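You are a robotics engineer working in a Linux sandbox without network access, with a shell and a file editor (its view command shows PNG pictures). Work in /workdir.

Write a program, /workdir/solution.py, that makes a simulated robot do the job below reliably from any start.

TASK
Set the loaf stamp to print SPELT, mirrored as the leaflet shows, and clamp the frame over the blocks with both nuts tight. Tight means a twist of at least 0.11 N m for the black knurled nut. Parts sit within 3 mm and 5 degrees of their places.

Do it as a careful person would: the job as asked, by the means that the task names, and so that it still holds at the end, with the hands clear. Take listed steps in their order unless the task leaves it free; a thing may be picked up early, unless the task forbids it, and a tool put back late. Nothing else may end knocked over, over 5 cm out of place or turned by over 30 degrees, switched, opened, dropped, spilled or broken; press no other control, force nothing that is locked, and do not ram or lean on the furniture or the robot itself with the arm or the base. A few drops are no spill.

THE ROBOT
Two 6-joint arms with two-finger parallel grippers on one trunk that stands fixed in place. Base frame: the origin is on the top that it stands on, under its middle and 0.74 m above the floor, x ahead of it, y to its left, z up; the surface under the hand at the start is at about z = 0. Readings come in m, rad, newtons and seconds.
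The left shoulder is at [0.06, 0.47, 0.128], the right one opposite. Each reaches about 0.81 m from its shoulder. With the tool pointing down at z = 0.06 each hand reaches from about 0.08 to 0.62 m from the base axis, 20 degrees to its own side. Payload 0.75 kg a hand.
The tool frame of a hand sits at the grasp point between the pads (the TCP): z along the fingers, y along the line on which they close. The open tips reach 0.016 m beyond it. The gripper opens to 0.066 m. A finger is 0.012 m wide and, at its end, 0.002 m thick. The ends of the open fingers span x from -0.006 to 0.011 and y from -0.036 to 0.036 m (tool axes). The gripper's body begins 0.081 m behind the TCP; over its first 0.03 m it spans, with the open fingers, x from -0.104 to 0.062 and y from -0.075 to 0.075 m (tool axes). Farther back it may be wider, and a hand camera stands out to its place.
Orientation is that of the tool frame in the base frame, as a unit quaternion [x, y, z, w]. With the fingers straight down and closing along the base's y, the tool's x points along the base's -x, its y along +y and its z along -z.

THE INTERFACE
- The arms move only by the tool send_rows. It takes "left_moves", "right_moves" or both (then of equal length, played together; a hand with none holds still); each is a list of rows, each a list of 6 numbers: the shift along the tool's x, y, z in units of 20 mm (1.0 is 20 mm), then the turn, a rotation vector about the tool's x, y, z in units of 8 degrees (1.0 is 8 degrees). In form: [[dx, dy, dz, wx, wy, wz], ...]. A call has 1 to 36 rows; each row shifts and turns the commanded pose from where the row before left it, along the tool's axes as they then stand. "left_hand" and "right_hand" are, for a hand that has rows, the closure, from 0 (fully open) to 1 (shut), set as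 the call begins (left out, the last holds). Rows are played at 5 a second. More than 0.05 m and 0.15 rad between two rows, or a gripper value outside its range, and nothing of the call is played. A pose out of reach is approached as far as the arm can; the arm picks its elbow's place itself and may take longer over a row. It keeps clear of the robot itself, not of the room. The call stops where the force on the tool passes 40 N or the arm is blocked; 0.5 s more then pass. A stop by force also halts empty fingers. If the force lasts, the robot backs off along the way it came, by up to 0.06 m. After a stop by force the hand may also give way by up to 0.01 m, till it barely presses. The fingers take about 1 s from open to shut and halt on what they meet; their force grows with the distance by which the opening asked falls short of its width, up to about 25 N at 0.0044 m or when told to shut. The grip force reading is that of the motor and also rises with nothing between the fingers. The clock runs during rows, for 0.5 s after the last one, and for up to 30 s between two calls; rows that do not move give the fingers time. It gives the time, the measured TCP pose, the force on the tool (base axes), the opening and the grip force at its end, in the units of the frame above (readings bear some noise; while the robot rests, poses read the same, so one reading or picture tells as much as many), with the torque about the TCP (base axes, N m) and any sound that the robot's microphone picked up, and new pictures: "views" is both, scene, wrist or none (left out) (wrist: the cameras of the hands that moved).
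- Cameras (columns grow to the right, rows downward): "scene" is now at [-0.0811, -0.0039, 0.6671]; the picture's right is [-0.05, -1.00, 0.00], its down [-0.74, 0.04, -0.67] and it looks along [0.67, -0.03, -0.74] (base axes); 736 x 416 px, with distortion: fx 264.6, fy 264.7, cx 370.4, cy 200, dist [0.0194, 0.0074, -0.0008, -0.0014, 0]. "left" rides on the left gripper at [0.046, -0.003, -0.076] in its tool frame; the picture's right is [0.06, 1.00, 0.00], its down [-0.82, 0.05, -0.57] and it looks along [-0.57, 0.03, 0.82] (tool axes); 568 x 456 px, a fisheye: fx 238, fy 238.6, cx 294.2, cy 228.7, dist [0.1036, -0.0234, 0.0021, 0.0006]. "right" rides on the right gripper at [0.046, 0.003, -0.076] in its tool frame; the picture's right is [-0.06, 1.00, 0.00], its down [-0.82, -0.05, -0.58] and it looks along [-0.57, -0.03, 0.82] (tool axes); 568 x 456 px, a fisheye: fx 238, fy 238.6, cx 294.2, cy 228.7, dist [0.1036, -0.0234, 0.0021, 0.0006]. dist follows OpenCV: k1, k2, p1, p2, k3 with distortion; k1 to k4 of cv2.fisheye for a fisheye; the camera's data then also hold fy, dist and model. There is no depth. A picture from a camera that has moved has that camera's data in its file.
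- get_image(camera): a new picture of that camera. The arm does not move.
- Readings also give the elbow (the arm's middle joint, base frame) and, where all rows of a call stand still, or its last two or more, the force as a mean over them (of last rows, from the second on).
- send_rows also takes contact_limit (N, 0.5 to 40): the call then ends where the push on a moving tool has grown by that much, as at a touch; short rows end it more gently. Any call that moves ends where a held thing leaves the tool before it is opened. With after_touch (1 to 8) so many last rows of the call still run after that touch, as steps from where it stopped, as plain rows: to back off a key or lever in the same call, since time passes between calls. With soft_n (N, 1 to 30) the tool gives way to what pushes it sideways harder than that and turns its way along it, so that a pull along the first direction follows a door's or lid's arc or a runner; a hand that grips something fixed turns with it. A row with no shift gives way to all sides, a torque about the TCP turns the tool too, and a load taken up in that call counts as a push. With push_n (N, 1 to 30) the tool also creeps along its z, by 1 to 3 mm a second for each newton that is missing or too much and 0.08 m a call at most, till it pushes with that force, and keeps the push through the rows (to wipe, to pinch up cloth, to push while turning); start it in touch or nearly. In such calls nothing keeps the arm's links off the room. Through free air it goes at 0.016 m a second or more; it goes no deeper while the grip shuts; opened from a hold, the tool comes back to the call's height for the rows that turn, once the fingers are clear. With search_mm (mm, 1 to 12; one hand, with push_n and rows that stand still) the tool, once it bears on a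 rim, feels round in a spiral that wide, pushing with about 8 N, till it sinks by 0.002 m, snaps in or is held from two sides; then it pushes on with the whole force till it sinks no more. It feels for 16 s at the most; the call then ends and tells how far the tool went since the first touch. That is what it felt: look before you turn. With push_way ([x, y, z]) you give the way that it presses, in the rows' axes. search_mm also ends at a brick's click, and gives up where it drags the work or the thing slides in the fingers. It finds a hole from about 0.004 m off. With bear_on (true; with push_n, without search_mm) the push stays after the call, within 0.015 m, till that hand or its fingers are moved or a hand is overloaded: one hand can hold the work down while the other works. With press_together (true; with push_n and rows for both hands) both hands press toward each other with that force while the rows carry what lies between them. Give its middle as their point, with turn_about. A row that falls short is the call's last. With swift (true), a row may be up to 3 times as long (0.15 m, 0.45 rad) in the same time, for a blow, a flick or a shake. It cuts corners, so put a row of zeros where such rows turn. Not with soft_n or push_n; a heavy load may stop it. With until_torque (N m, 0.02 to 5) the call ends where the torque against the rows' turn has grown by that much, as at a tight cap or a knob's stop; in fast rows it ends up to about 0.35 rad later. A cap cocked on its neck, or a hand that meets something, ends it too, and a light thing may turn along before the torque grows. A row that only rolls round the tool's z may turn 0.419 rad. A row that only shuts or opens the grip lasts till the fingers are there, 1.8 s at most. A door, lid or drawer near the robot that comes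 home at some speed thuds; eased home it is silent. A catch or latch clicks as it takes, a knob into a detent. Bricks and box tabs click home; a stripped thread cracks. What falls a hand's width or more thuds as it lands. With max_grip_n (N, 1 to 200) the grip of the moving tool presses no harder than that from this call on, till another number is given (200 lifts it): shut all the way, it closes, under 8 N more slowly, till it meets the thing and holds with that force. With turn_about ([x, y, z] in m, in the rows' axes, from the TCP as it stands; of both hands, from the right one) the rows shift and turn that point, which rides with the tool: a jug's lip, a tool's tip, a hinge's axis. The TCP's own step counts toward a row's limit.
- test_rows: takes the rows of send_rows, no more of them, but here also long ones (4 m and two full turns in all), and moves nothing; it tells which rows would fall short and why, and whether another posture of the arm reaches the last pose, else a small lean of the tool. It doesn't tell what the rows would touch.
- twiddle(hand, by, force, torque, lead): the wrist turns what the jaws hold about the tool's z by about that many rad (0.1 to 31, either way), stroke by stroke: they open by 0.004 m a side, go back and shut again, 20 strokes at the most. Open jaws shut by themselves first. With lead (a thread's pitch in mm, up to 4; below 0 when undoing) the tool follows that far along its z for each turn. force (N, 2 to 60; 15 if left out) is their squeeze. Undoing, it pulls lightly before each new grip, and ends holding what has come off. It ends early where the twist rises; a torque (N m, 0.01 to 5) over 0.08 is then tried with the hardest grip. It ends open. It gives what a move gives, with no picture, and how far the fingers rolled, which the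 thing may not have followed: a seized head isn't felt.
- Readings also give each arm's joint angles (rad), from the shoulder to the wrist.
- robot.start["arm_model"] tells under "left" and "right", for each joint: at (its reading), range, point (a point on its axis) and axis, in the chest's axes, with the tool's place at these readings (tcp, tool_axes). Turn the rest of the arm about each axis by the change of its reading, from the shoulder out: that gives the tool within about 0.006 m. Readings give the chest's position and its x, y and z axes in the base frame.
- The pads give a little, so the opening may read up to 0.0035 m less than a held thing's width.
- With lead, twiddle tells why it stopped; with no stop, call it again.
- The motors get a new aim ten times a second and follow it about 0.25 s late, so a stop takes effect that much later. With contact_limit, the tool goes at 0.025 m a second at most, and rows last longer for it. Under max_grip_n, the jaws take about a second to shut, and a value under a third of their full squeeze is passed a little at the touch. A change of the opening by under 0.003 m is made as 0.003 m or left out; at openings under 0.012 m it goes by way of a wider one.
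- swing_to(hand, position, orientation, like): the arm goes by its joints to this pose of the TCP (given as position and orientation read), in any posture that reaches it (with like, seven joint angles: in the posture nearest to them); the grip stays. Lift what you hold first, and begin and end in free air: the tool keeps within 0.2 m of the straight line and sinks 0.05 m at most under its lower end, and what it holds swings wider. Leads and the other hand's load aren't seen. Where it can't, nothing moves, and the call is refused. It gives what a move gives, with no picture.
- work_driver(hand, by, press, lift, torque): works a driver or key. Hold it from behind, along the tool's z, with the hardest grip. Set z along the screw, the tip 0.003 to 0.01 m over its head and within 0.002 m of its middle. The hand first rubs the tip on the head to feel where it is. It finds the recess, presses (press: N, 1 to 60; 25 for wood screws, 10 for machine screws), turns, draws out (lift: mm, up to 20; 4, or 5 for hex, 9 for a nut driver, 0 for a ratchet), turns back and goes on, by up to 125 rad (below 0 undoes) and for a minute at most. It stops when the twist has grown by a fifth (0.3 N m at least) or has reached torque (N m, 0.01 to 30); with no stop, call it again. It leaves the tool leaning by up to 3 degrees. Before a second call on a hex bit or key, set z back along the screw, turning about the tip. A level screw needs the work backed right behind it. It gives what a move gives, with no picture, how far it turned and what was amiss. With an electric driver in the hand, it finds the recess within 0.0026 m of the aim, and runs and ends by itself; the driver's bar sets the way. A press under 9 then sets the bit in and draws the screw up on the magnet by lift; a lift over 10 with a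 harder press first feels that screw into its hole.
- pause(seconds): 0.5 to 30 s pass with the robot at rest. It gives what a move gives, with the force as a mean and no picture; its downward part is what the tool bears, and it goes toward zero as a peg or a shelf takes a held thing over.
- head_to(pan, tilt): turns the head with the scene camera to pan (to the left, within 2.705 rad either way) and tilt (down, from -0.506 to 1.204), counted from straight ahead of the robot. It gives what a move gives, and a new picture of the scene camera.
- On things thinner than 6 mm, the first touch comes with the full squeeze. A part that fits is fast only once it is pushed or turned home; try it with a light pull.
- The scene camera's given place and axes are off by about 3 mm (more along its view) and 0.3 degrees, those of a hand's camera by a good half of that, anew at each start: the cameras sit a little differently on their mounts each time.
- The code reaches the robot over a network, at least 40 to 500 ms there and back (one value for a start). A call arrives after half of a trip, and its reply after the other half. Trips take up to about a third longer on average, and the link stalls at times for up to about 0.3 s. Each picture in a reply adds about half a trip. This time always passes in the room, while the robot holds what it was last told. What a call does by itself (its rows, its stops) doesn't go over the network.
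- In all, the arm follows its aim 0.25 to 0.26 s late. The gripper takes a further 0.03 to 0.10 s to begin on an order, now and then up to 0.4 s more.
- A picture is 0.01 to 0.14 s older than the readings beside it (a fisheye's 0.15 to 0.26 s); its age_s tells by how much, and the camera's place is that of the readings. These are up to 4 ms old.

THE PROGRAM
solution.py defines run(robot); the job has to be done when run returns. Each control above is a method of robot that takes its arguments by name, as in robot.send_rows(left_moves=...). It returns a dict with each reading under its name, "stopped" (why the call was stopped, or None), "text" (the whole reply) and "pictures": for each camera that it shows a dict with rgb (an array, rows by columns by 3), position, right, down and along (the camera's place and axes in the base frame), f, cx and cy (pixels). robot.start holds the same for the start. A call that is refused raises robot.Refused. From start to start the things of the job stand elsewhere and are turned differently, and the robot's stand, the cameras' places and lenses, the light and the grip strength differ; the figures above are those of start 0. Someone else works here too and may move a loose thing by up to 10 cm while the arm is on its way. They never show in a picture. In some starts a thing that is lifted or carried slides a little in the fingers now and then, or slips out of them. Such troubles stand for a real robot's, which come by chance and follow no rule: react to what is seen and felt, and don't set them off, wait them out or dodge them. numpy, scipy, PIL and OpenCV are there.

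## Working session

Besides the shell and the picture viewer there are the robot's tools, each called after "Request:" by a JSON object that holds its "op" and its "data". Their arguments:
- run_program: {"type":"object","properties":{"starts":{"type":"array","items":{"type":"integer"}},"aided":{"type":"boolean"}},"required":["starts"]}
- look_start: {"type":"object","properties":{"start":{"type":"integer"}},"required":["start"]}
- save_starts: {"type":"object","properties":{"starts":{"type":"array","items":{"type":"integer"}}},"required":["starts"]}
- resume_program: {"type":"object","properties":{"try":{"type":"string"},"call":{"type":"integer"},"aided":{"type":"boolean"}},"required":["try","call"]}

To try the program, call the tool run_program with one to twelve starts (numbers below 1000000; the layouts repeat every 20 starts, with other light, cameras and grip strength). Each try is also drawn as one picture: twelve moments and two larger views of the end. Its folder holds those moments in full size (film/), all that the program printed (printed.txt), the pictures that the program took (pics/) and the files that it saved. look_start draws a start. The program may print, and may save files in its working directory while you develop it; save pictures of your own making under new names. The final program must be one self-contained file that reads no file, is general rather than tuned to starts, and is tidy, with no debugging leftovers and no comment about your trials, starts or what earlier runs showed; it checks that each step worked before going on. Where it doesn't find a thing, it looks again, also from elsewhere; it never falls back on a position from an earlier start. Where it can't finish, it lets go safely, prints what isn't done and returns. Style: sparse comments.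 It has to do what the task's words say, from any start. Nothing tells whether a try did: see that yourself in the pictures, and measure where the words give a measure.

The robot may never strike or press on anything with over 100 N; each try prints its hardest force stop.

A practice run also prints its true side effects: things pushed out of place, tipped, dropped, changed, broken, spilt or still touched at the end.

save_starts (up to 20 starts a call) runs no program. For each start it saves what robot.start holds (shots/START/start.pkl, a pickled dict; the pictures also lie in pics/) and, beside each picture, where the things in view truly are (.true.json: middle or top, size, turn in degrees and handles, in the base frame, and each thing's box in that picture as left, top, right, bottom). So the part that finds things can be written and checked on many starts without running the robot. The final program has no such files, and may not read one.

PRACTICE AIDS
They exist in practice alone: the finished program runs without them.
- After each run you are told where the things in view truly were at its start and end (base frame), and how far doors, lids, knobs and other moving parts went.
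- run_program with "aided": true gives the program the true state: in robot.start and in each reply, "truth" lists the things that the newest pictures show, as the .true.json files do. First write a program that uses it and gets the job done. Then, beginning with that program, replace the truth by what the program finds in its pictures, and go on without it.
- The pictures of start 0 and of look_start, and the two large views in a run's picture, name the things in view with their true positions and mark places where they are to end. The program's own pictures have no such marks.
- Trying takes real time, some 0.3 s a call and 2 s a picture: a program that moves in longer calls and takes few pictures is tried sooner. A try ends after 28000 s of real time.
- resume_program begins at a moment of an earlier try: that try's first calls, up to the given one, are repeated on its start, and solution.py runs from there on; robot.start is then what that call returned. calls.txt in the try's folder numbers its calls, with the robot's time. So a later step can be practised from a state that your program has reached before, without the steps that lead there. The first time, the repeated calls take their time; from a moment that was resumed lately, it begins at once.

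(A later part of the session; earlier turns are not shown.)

View /workdir/pics/scenes.png

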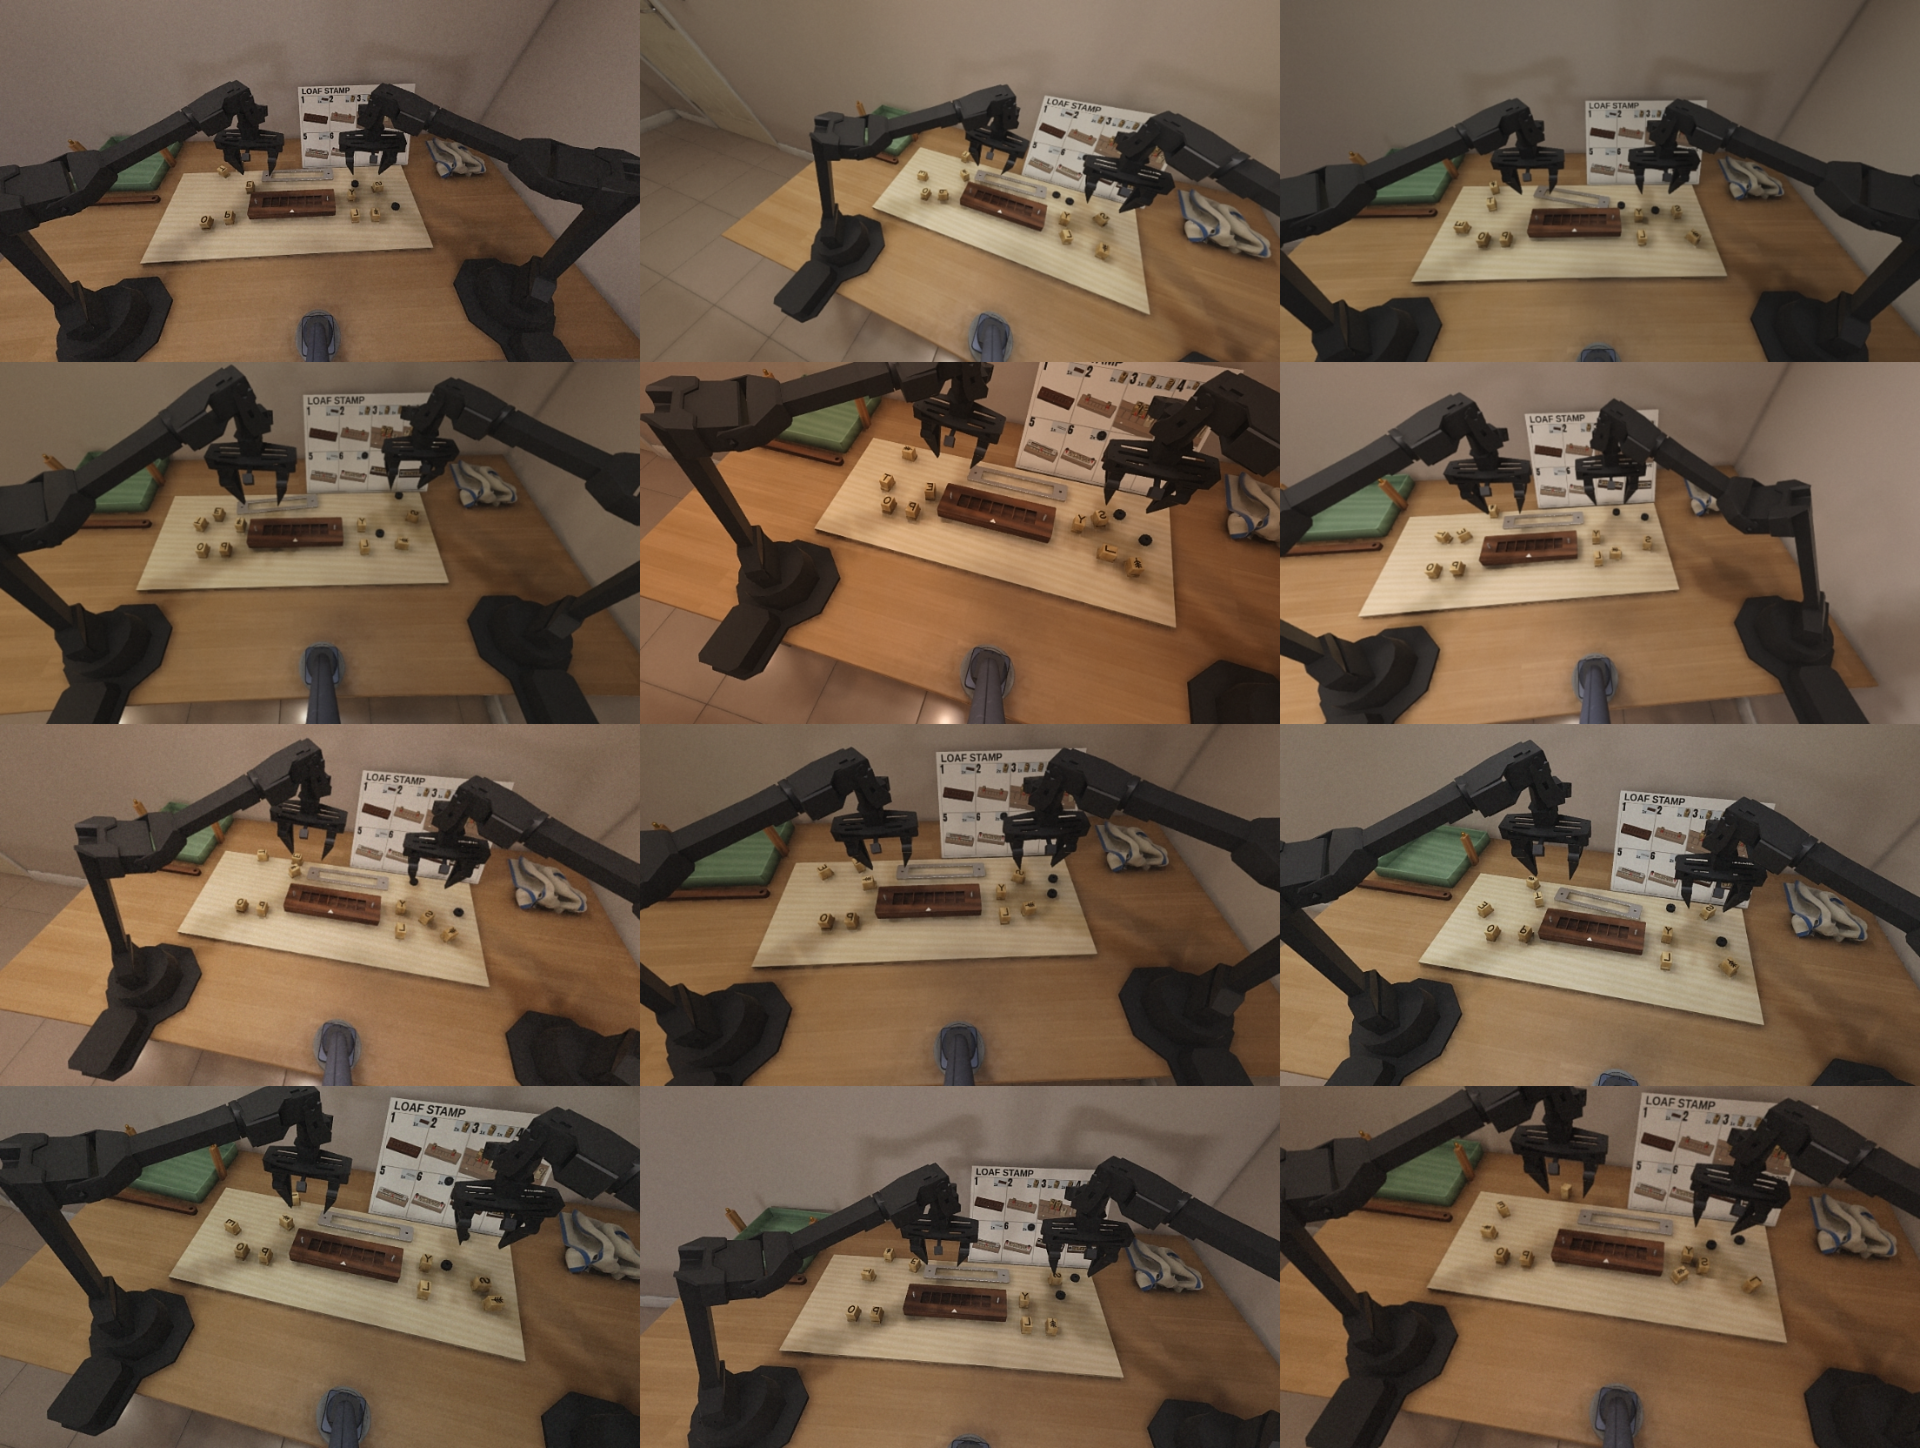

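View /workdir/pics/r0.png

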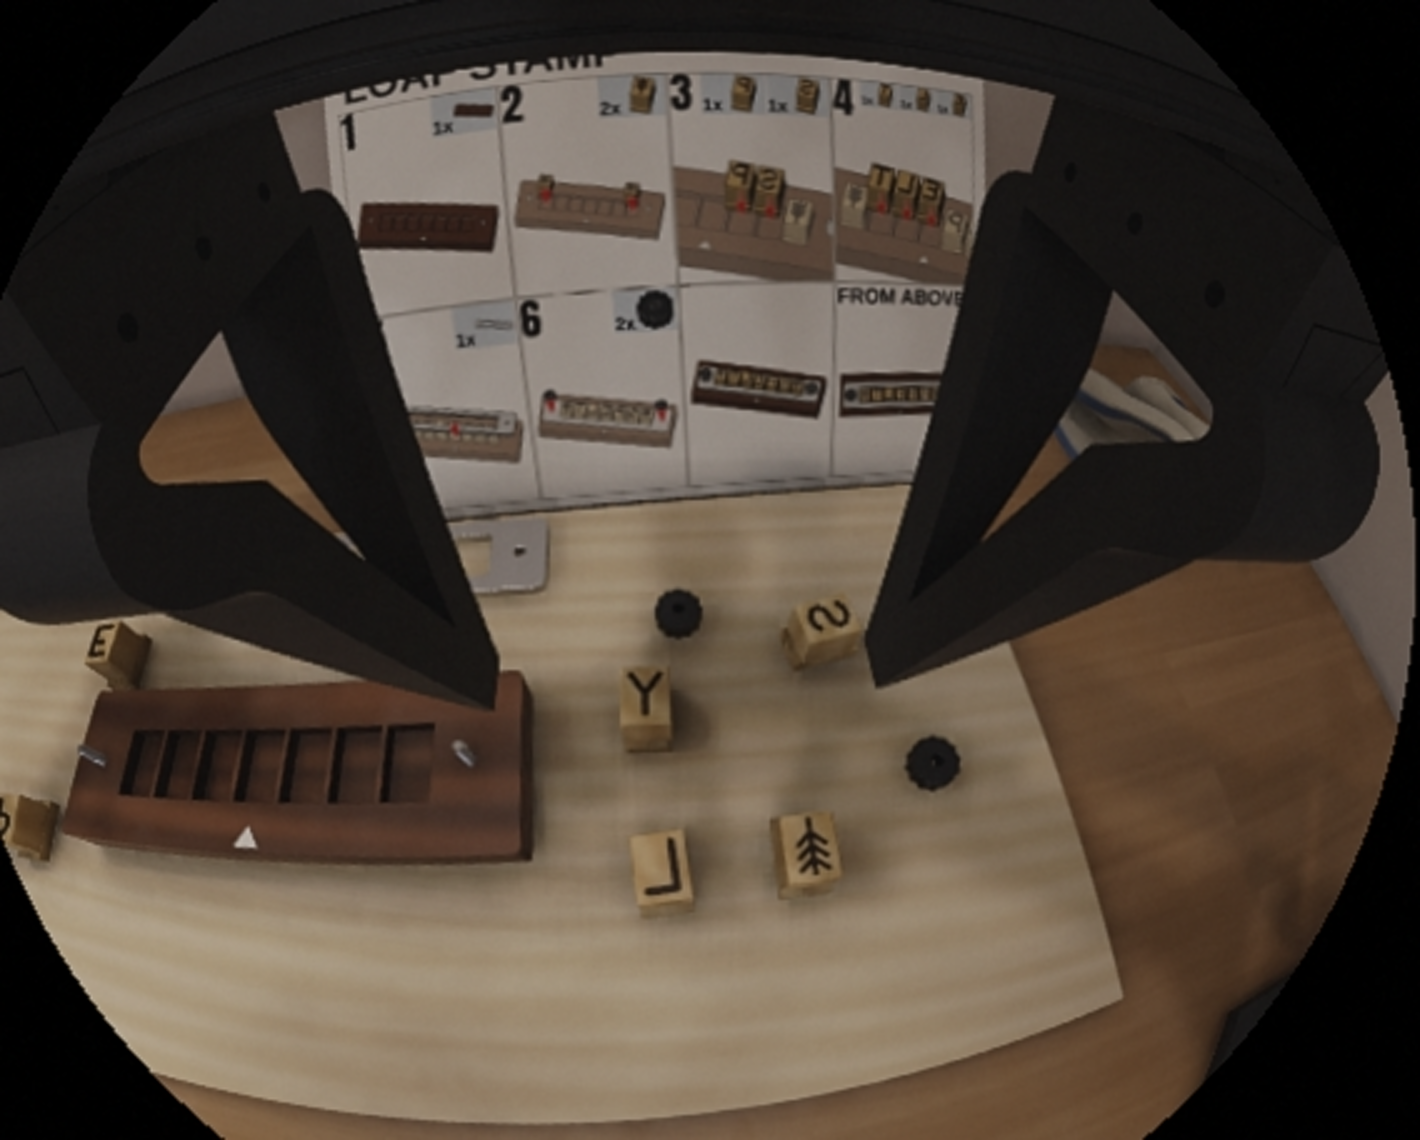

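View /workdir/pics/l0.png

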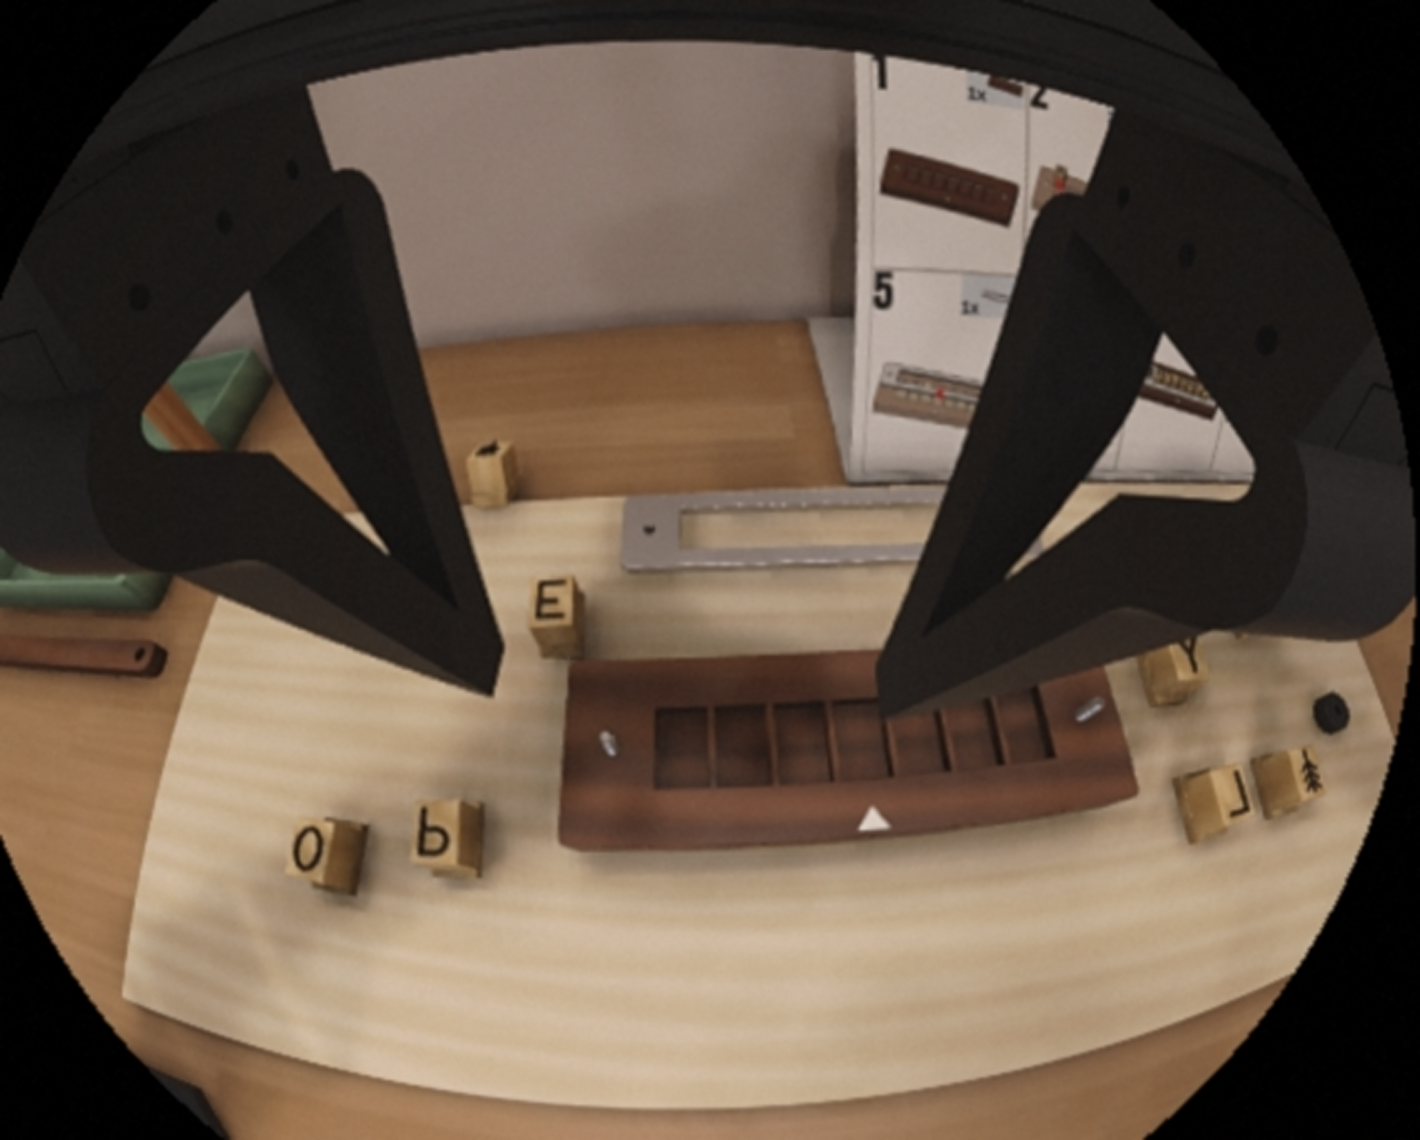

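```bash
cd /workdir && cat > solution.py <<'EOF'
import numpy as np, pickle, os, time
from scipy.spatial.transform import Rotation as Rot

def down(yaw=0.0, pitch=0.0):
    R0 = np.diag([-1.0, 1.0, -1.0])
    return Rot.from_euler('z', yaw, degrees=True).as_matrix() @ Rot.from_euler('y', -pitch, degrees=True).as_matrix() @ R0

class Arm:
    def __init__(s, robot, hand):
        s.r, s.h = robot, hand
        s.last = robot.start
        s.p, s.R = s.read()
    def read(s):
        return np.array(s.last[s.h+'_position']), Rot.from_quat(s.last[s.h+'_orientation']).as_matrix()
    def go(s, p, R, step=0.02, **kw):
        p = np.array(p, float)
        rv = Rot.from_matrix(s.R.T @ R).as_rotvec()
        n = int(max(1, np.ceil(np.linalg.norm(p-s.p)/step), np.ceil(np.linalg.norm(rv)/0.14)))
        rows = []; Rc = s.R
        for i in range(n):
            rows.append(list(Rc.T @ (p-s.p)/n/0.02) + list(rv/n/np.radians(8)))
            Rc = Rc @ Rot.from_rotvec(rv/n).as_matrix()
        rows.append([0]*6)
        s.last = s.r.send_rows(**{s.h+'_moves': rows}, **kw)
        s.p, s.R = p, R
        pm, Rm = s.read()
        print(s.h, 'cmd', p.round(4), 'err mm', ((pm-p)*1e3).round(1), 'deg', np.degrees(Rot.from_matrix(Rm @ R.T).as_rotvec()).round(2), s.last['stopped'], s.last[s.h+'_contact_force'], s.last['t'])
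        return s.last

def run(robot):
    print(os.getcwd(), os.listdir('.'), [a for a in dir(robot) if not a.startswith('_')])
    print(robot.start.get('truth'))
    L, R = Arm(robot, 'left'), Arm(robot, 'right')
    out = []
    r = R.go([0.46, -0.17, 0.2], down(0, 35), views='wrist'); out.append(r)
    print(r['text']); print(r.keys())
    for i in range(3):
        R.go(R.p, R.R)
    out.append(R.go([0.53, -0.20, 0.2], down(0, 35), views='wrist'))
    out.append(R.go([0.53, -0.30, 0.2], down(0, 35), views='wrist'))
    out.append(R.go([0.51, -0.30, 0.09], down(0, 35), views='wrist'))
    out.append(R.go([0.51, -0.20, 0.09], down(0, 35), views='wrist'))
    out.append(R.go([0.51, -0.06, 0.09], down(0, 35), views='wrist'))
    out.append(R.go([0.53, -0.06, 0.2], down(0, 35), views='wrist'))
    out.append(R.go([0.31, -0.13, 0.15], down(0, 0), views='wrist'))
    out.append(R.go([0.31, -0.13, 0.08], down(0, 0), views='wrist'))
    out.append(R.go([0.31, -0.13, 0.08], down(90, 0), views='wrist'))
    out.append(R.go([0.344, -0.273, 0.08], down(0, 0), views='wrist'))
    out.append(R.go([0.344, -0.273, 0.05], down(0, 0), views='wrist'))
    out.append(R.go([0.3, -0.3, 0.2], down(0, 0), views='both'))
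    out.append(L.go([0.365, 0.07, 0.15], down(0, 0), views='wrist'))
    out.append(L.go([0.365, 0.07, 0.08], down(0, 0), views='wrist'))
    out.append(L.go([0.365, 0.15, 0.10], down(0, 0), views='wrist'))
    out.append(L.go([0.49, 0.15, 0.06], down(0, 0), views='wrist'))
    out.append(L.go([0.53, 0.279, 0.09], down(0, 0), views='wrist'))
    out.append(L.go([0.444, 0.222, 0.08], down(0, 0), views='wrist'))
    out.append(L.go([0.3, 0.3, 0.2], down(0, 0), views='both'))
    pickle.dump(out, open('out.pkl', 'wb'))
EOF
```

```text
(no output)
```

Request:
{"op": "run_program", "data": {"starts": [0], "aided": true}}

```text
start 0: the program ran to its end; ended at 47 s after 23 calls; force stops 0; side effects: none; picture: runs/003_start0/film.png
truly, at the start (base frame, m): walnut stamp stock middle [0.365, 0.07, 0.038], turned -90.0 degrees; letter-p block middle [0.324, 0.268, 0.031], turned 93.0 degrees; wheat-ear block middle [0.557, 0.279, 0.025], turned 88.0 degrees; letter-t block middle [0.524, 0.333, 0.03], turned 144.0 degrees; letter-l block middle [0.31, -0.13, 0.03], turned -88.0 degrees; wheat-ear block middle [0.31, -0.195, 0.031], turned 88.0 degrees; letter-s block middle [0.422, -0.228, 0.031], turned 9.0 degrees; letter-e block middle [0.444, 0.222, 0.03], turned 93.0 degrees; keeper frame middle [0.504, 0.057, 0.016], turned -91.0 degrees; black knurled nut middle [0.344, -0.273, 0.019], turned -132.0 degrees; black knurled nut middle [0.449, -0.152, 0.019], turned 109.0 degrees; letter-y block middle [0.39, -0.13, 0.031], turned -94.0 degrees; loaf stamp board middle [0.37, 0.07, 0.006], turned -90.0 degrees; letter-o block middle [0.31, 0.335, 0.031], turned -93.0 degrees; loaf stamp leaflet middle [0.645, -0.17, 0.133], turned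 -90.0 degrees
truly, at the end (base frame, m): walnut stamp stock middle [0.365, 0.07, 0.038], turned -90.0 degrees; letter-p block middle [0.324, 0.268, 0.031], turned 93.0 degrees; wheat-ear block middle [0.557, 0.279, 0.025], turned 88.0 degrees; letter-t block middle [0.524, 0.333, 0.03], turned 144.0 degrees; letter-l block middle [0.31, -0.13, 0.03], turned -88.0 degrees; wheat-ear block middle [0.31, -0.195, 0.031], turned 88.0 degrees; letter-s block middle [0.422, -0.228, 0.031], turned 9.0 degrees; letter-e block middle [0.444, 0.222, 0.03], turned 93.0 degrees; keeper frame middle [0.504, 0.057, 0.016], turned -91.0 degrees; black knurled nut middle [0.344, -0.273, 0.019], turned -132.0 degrees; black knurled nut middle [0.449, -0.152, 0.019], turned 109.0 degrees; letter-o block middle [0.31, 0.335, 0.031], turned -93.0 degrees; letter-y block middle [0.39, -0.13, 0.031], turned -94.0 degrees; loaf stamp board middle [0.37, 0.07, 0.006], turned -90.0 degrees; loaf stamp leaflet middle [0.645, -0.17, 0.133], turned -90.0 degrees; napkin middle [0.548, -0.566, 0.026], its own corners [[0.475, -0.494, 0.001], [0.531, -0.617, 0.001], [0.5, -0.658, 0.01], [0.69, -0.5, 0.003]], 23% lying open
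ft_torque', 'right_width', 'right_finger_force', 'right_joint angles', 'right_elbow', "right joints allow a turn about the tool's z of", 'chest position', 'chest axes', 'head pan, tilt', 'truth', 'pictures'])
right cmd [ 0.46 -0.17  0.2 ] err mm [ 1.3  0.4 -3.7] deg [-0.18  0.7  -0.18] None [4.9, 5.6, 2.5] 3.4
right cmd [ 0.46 -0.17  0.2 ] err mm [ 1.3  0.3 -3.8] deg [-0.18  0.7  -0.18] None [4.0, 4.4, 1.6] 4.4
right cmd [ 0.46 -0.17  0.2 ] err mm [ 1.2  0.2 -3.9] deg [-0.18  0.7  -0.18] None [4.2, 3.8, 2.1] 5.3
right cmd [ 0.53 -0.2   0.2 ] err mm [-1.8 -0.6 -0.2] deg [ 0.32  0.31 -0.26] None [-8.1, -6.2, -3.0] 6.9
right cmd [ 0.53 -0.3   0.2 ] err mm [  0.9   0.7 -12.5] deg [-0.04  1.54 -0.25] None [8.5, 4.9, 1.6] 8.7
right cmd [ 0.51 -0.3   0.09] err mm [1.4 0.9 6.7] deg [ 0.86 -0.28 -0.45] None [1.5, 1.1, 3.4] 10.8
right cmd [ 0.51 -0.2   0.09] err mm [-1.7 -2.1  2.7] deg [ 0.54  0.2  -0.19] None [-6.4, -6.4, 0.4] 12.6
right cmd [ 0.51 -0.06  0.09] err mm [-0.5 -3.1  3. ] deg [ 0.32 -0.02 -0.26] None [-8.4, -10.2, -0.8] 15.0
right cmd [ 0.53 -0.06  0.2 ] err mm [-1.9 -1.1  2.4] deg [ 0.29 -0.02 -0.15] None [-11.1, -13.1, -6.5] 17.0
right cmd [ 0.31 -0.13  0.15] err mm [ 2.8 -0.2 -8.7] deg [-0.8   0.46  0.11] None [6.3, 8.7, 1.4] 20.2
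right cmd [ 0.31 -0.13  0.08] err mm [2.1 0.7 6.5] deg [ 0.92 -0.69  0.11] None [2.2, 0.7, 3.3] 21.8
right cmd [ 0.31 -0.13  0.08] err mm [0.5 1.6 4.7] deg [ 0.65 -0.49 -0.16] None [-1.4, 1.0, 1.3] 25.1
right cmd [ 0.344 -0.273  0.08 ] err mm [ 0.8  2.  -4.7] deg [-0.34  0.57  0.23] None [7.4, 4.9, -0.6] 28.3
right cmd [ 0.344 -0.273  0.05 ] err mm [2.2 2.7 6.5] deg [ 0.69 -0.8   0.23] None [0.9, 1.1, 3.7] 29.5
right cmd [ 0.3 -0.3  0.2] err mm [ 0.1  0.4 -6. ] deg [-0.34  0.69 -0.11] None [0.5, -0.5, -4.1] 31.9
left cmd [0.365 0.07  0.15 ] err mm [-1.2  3.6  2.7] deg [ 0.11  0.23 -0.11] None [-8.3, 11.1, -3.6] 34.0
left cmd [0.365 0.07  0.08 ] err mm [ 2.4 -1.2  8. ] deg [-0.69 -0.34  0.  ] None [2.2, -2.0, 3.6] 35.6
left cmd [0.365 0.15  0.1  ] err mm [-0.3 -1.5 -9.3] deg [0.8  1.03 0.11] None [9.0, -10.5, -0.6] 37.4
left cmd [0.49 0.15 0.06] err mm [-0.2 -0.7  2.8] deg [-0.46  0.23  0.11] None [-13.5, 9.4, -1.2] 39.6
left cmd [0.53  0.279 0.09 ] err mm [ -0.1  -3.1 -14. ] deg [0.   1.72 0.11] None [13.6, -6.4, -1.0] 41.9
left cmd [0.444 0.222 0.08 ] err mm [  1.5  -0.9 -10.9] deg [0.34 1.72 0.  ] None [9.9, -6.7, 0.7] 43.9
left cmd [0.3 0.3 0.2] err mm [ 3.3 -2.4 -1.9] deg [-0.46  0.57  0.  ] None [7.8, -5.5, 2.2] 46.9
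```

```bash
cd /workdir; ls -R runs | tail -100 | tr '\n' ' '
```

```text
runs: 002_start1 003_start0  runs/002_start1: pics  runs/002_start1/pics: 000_left.json 000_left.png 000_right.json 000_right.png 000_scene.json 000_scene.png  runs/003_start0: calls.txt film film.png out.pkl pics printed.txt solution.py  runs/003_start0/film: 00_0s.png 01_5s.png 02_11s.png 03_11s.png 04_17s.png 05_25s.png 06_32s.png 07_37s.png 08_44s.png 09_44s.png 10_47s.png 11_47s.png  runs/003_start0/pics: 000_left.json 000_left.png 000_right.json 000_right.png 000_scene.json 000_scene.png 001_right.json 001_right.png 006_right.json 006_right.png 007_right.json 007_right.png 008_right.json 008_right.png 010_right.json 010_right.png 011_right.json 011_right.png 012_right.json 012_right.png 014_right.json 014_right.png 015_right.json 015_right.png 016_right.json 016_right.png 018_right.json 018_right.png 019_right.json 019_right.png 020_right.json 020_right.png 020_scene.json 020_scene.png 021_left.json 021_left.png 022_left.json 022_left.png 023_left.json 023_left.png 025_left.json 025_left.png 026_left.json 026_left.png 027_left.json 027_left.png 029_left.json 029_left.png 029_scene.json 029_scene.png 
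```

```bash
cd /workdir; head -c 400 runs/003_start0/printed.txt; echo; grep -n -A22 '^t: ' runs/003_start0/printed.txt | cut -c1-400; head -8 runs/003_start0/calls.txt | cut -c1-300
cat > mont.py <<'EOF'
import sys, cv2, numpy as np
def mont(files, out, cols=3, scale=1.0, rot=True, crop=None):
    ims=[]
    for f in files:
        im=cv2.imread(f) if isinstance(f,str) else f
        if rot and (not isinstance(f,str) or 'scene' not in f): im=cv2.rotate(im,cv2.ROTATE_180)
        if crop: im=im[crop[1]:crop[3],crop[0]:crop[2]]
        im=cv2.resize(im,None,fx=scale,fy=scale,interpolation=cv2.INTER_CUBIC if scale>1 else cv2.INTER_AREA)
        if isinstance(f,str): cv2.putText(im,f.split('/')[-1][:-4],(4,14),0,0.5,(0,255,255),1)
        ims.append(im)
    h=max(i.shape[0] for i in ims); w=max(i.shape[1] for i in ims)
    rows=(len(ims)+cols-1)//cols
    M=np.zeros((rows*h,cols*w,3),np.uint8)
    for k,i in enumerate(ims): M[k//cols*h:k//cols*h+i.shape[0],k%cols*w:k%cols*w+i.shape[1]]=i
    cv2.imwrite(out,M)
if __name__=='__main__':
    mont(sys.argv[4:],sys.argv[1],int(sys.argv[2]),float(sys.argv[3]))
EOF
P=runs/003_start0/pics; python3 mont.py pics/a.png 3 1.15 $P/006_right.png $P/007_right.png $P/008_right.png $P/010_right.png $P/011_right.png $P/012_right.png
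```

```text
/workdir/runs/003_start0 ['.link', 'solution.py', 'printed.txt', 'pics'] ['Refused', 'start']
[{'name': 'walnut stamp stock', 'centre': [0.365, 0.07, 0.038], 'size': [0.28, 0.09, 0.052], 'yaw': -90.0, 'tilt': 0, 'foot_top_z': [0.012, 0.064]}, {'name': 'letter-p block', 'centre': [0.324, 0.268, 0.031], 'size': [0.024, 0.038, 0.038], 'yaw': 93.0, 'tilt': 0, 'foot_top_z': [0.012, 0.05]}, {'name': 'wh
4:t: 2.4
5-left_position: [0.3292, 0.1308, 0.233]
6-left_orientation: [0.0, 1.0, 0.005, -0.004]
7-left_contact_force: [0.5, 0.6, 0.8]
8-left_ft_torque: [0.05, 0.14, -0.02]
9-left_width: 0.0661
10-left_finger_force: 0.0
11-left_joint angles: [0.901, 0.269, 0.0, 1.197, 0.002, 1.688, 0.899]
12-left_elbow: [0.1452, 0.3629, 0.401]
13-right_position: [0.4613, -0.1694, 0.1964]
14-right_orientation: [0.001, 0.956, -0.001, 0.295]
15-right_contact_force: [4.2, 6.0, 2.6]
16-right_ft_torque: [-0.1, 0.16, -0.09]
17-right_width: 0.0661
18-right_finger_force: 0.0
19-right_joint angles: [0.806, 0.211, 0.0, 1.518, -0.496, 1.031, 0.984]
20-right_elbow: [0.1441, -0.382, 0.4089]
21-right joints allow a turn about the tool's z of: [1.92, -4.014]
22-chest position: [-0.0, 0.0001, 0.128]
23-chest axes: [[1.0, 0.0, 0.0], [0.0, 1.0, 0.0], [0.0, 0.0, 1.0]]
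24-head pan, tilt: [-0.049, 0.834]
25-dict_keys(['stopped', 'text', 't', 'left_position', 'left_orientation', 'left_contact_force', 'left_ft_torque', 'left_width', 'left_finger_force', 'left_joint angles', 'left_elbow', 'right_position', 'right_orientation', 'right_contact_force', 'right_ft_torque', 'right_width', 'right_finger_force', 'right_joint angles', 'right_elbow', "right joints allow a turn about the tool's z of", 'chest po
26-right cmd [ 0.46 -0.17  0.2 ] err mm [ 1.3  0.4 -3.7] deg [-0.18  0.7  -0.18] None [4.9, 5.6, 2.5] 3.4
1 2.4 s send_rows
2 3.4 s send_rows
3 4.4 s send_rows
4 5.3 s send_rows
5 6.9 s send_rows
6 8.7 s send_rows
7 10.8 s send_rows
8 12.6 s send_rows
```

View /workdir/pics/a.png

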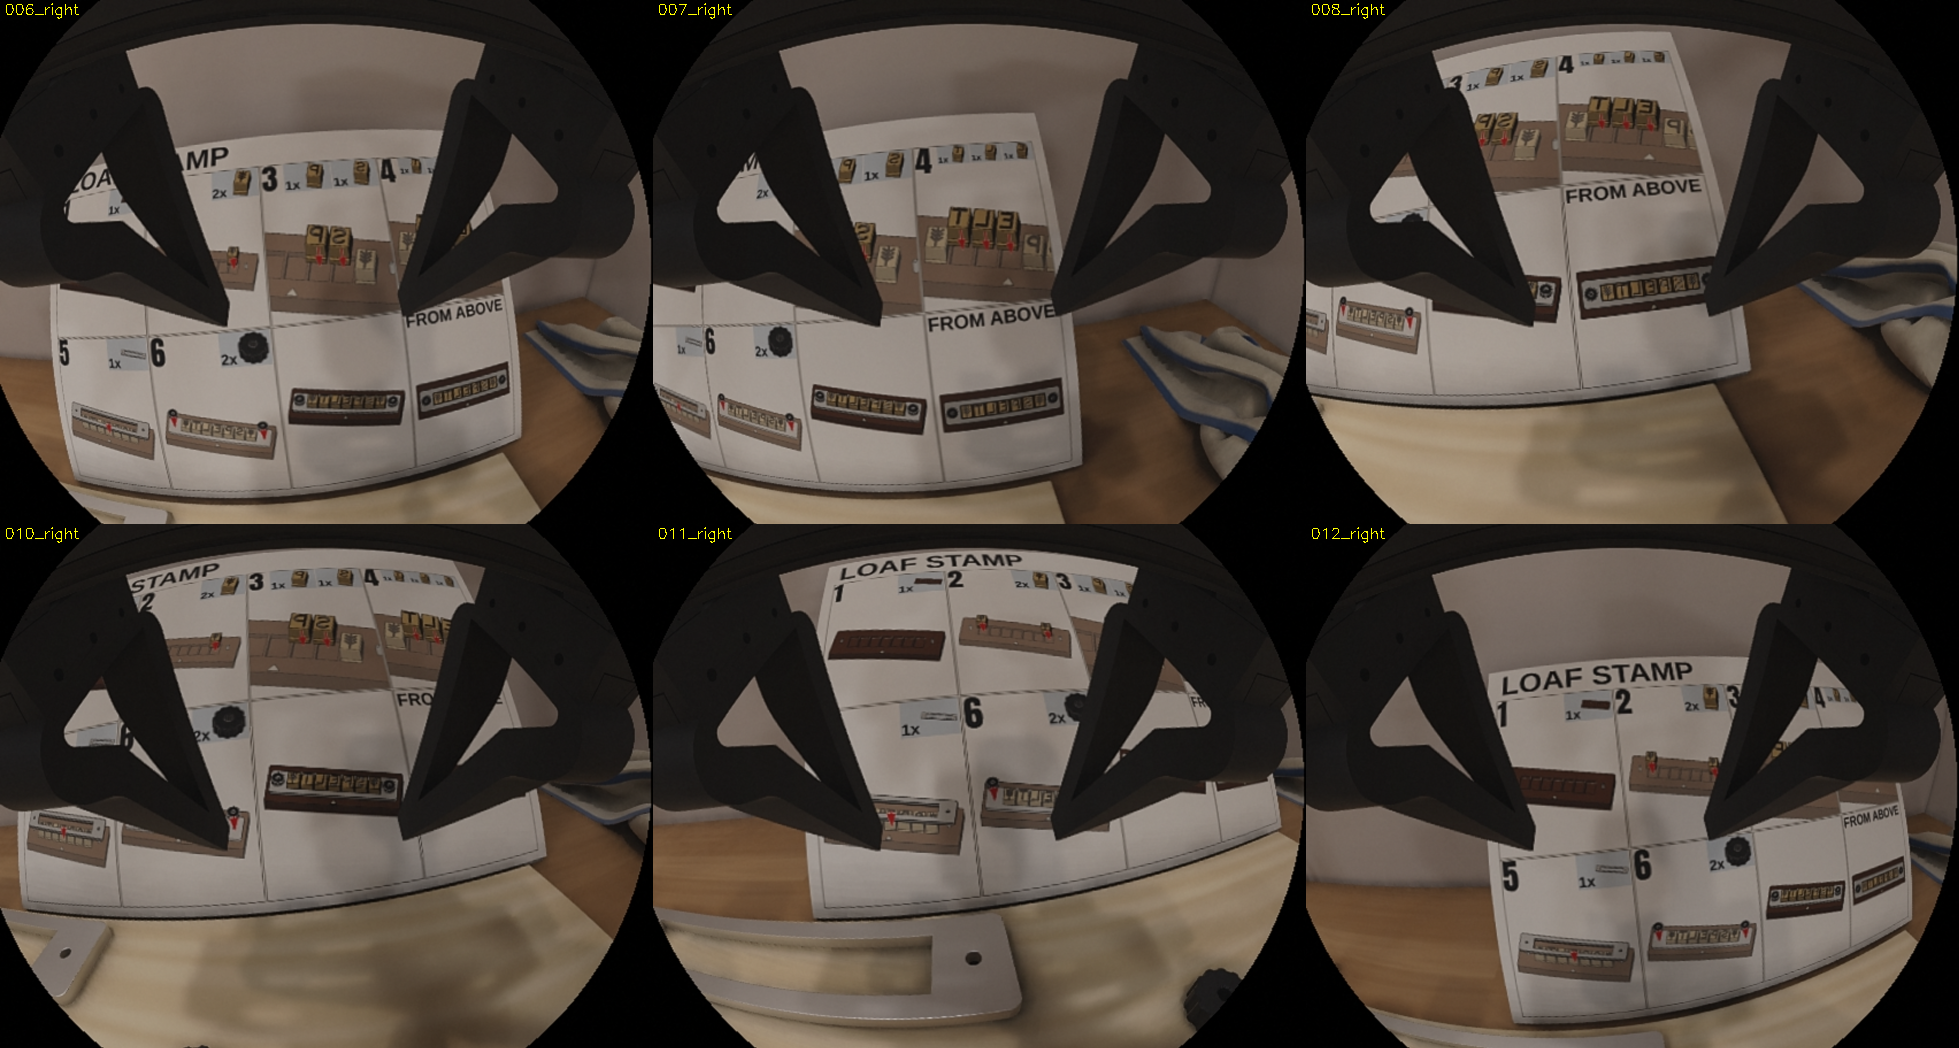

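View /workdir/runs/003_start0/film.png

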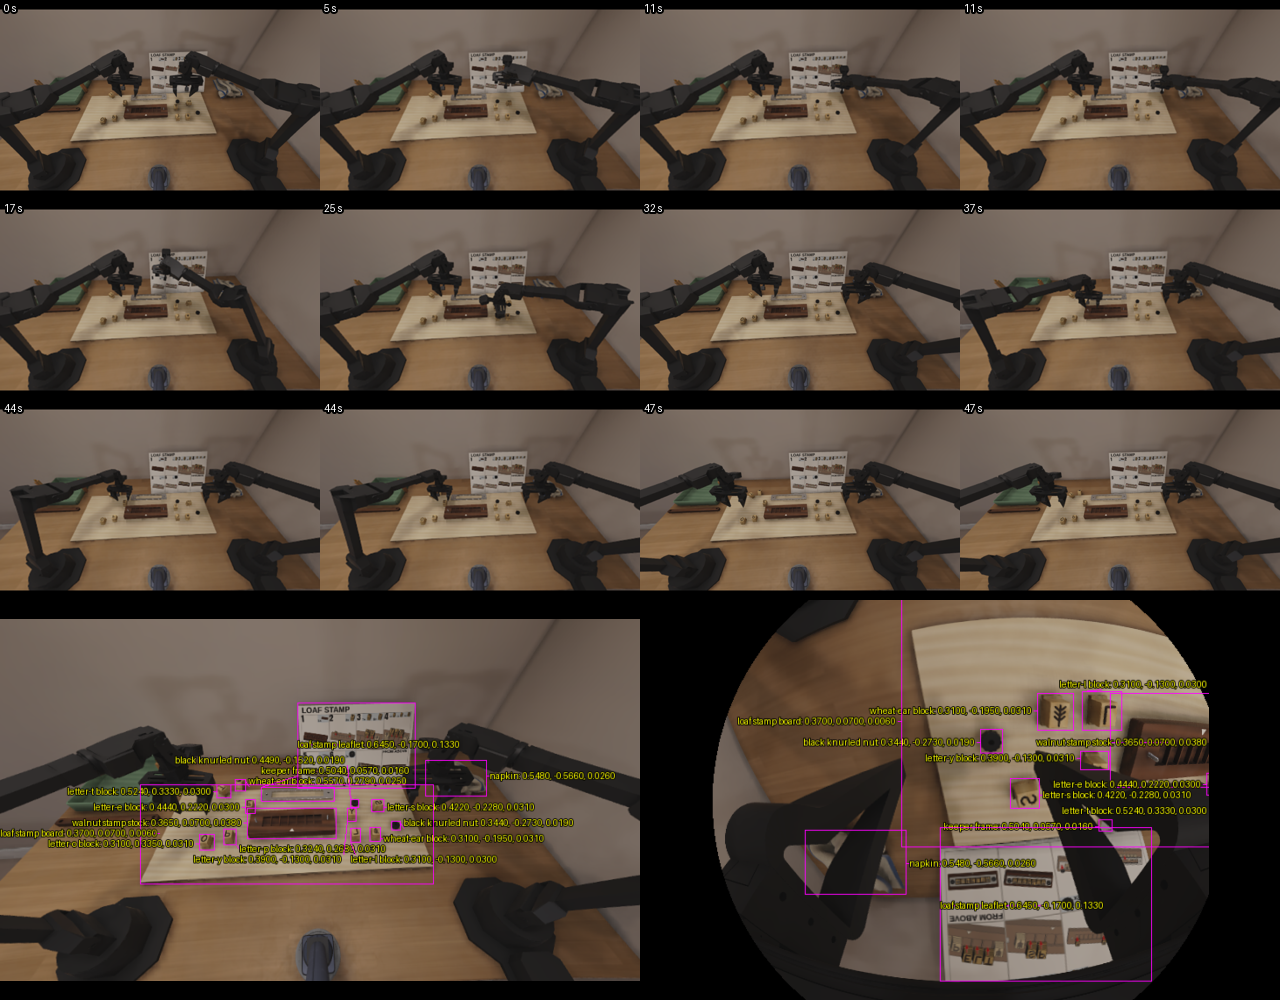

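```bash
cd /workdir; P=runs/003_start0/pics; python3 -c "
from mont import *
P='$P'
a=cv2.rotate(cv2.imread(P+'/007_right.png'),cv2.ROTATE_180)[160:270,130:360]
b=cv2.rotate(cv2.imread(P+'/008_right.png'),cv2.ROTATE_180)[190:300,170:400]
c=cv2.rotate(cv2.imread(P+'/006_right.png'),cv2.ROTATE_180)[170:280,170:400]
d=cv2.rotate(cv2.imread(P+'/010_right.png'),cv2.ROTATE_180)[170:280,170:400]
mont([a,b,c,d],'pics/a.png',2,3.6,rot=False)
"
python3 mont.py pics/b.png 3 1.15 $P/015_right.png $P/016_right.png $P/019_right.png $P/022_left.png $P/025_left.png $P/026_left.png
```

```text
(no output)
```

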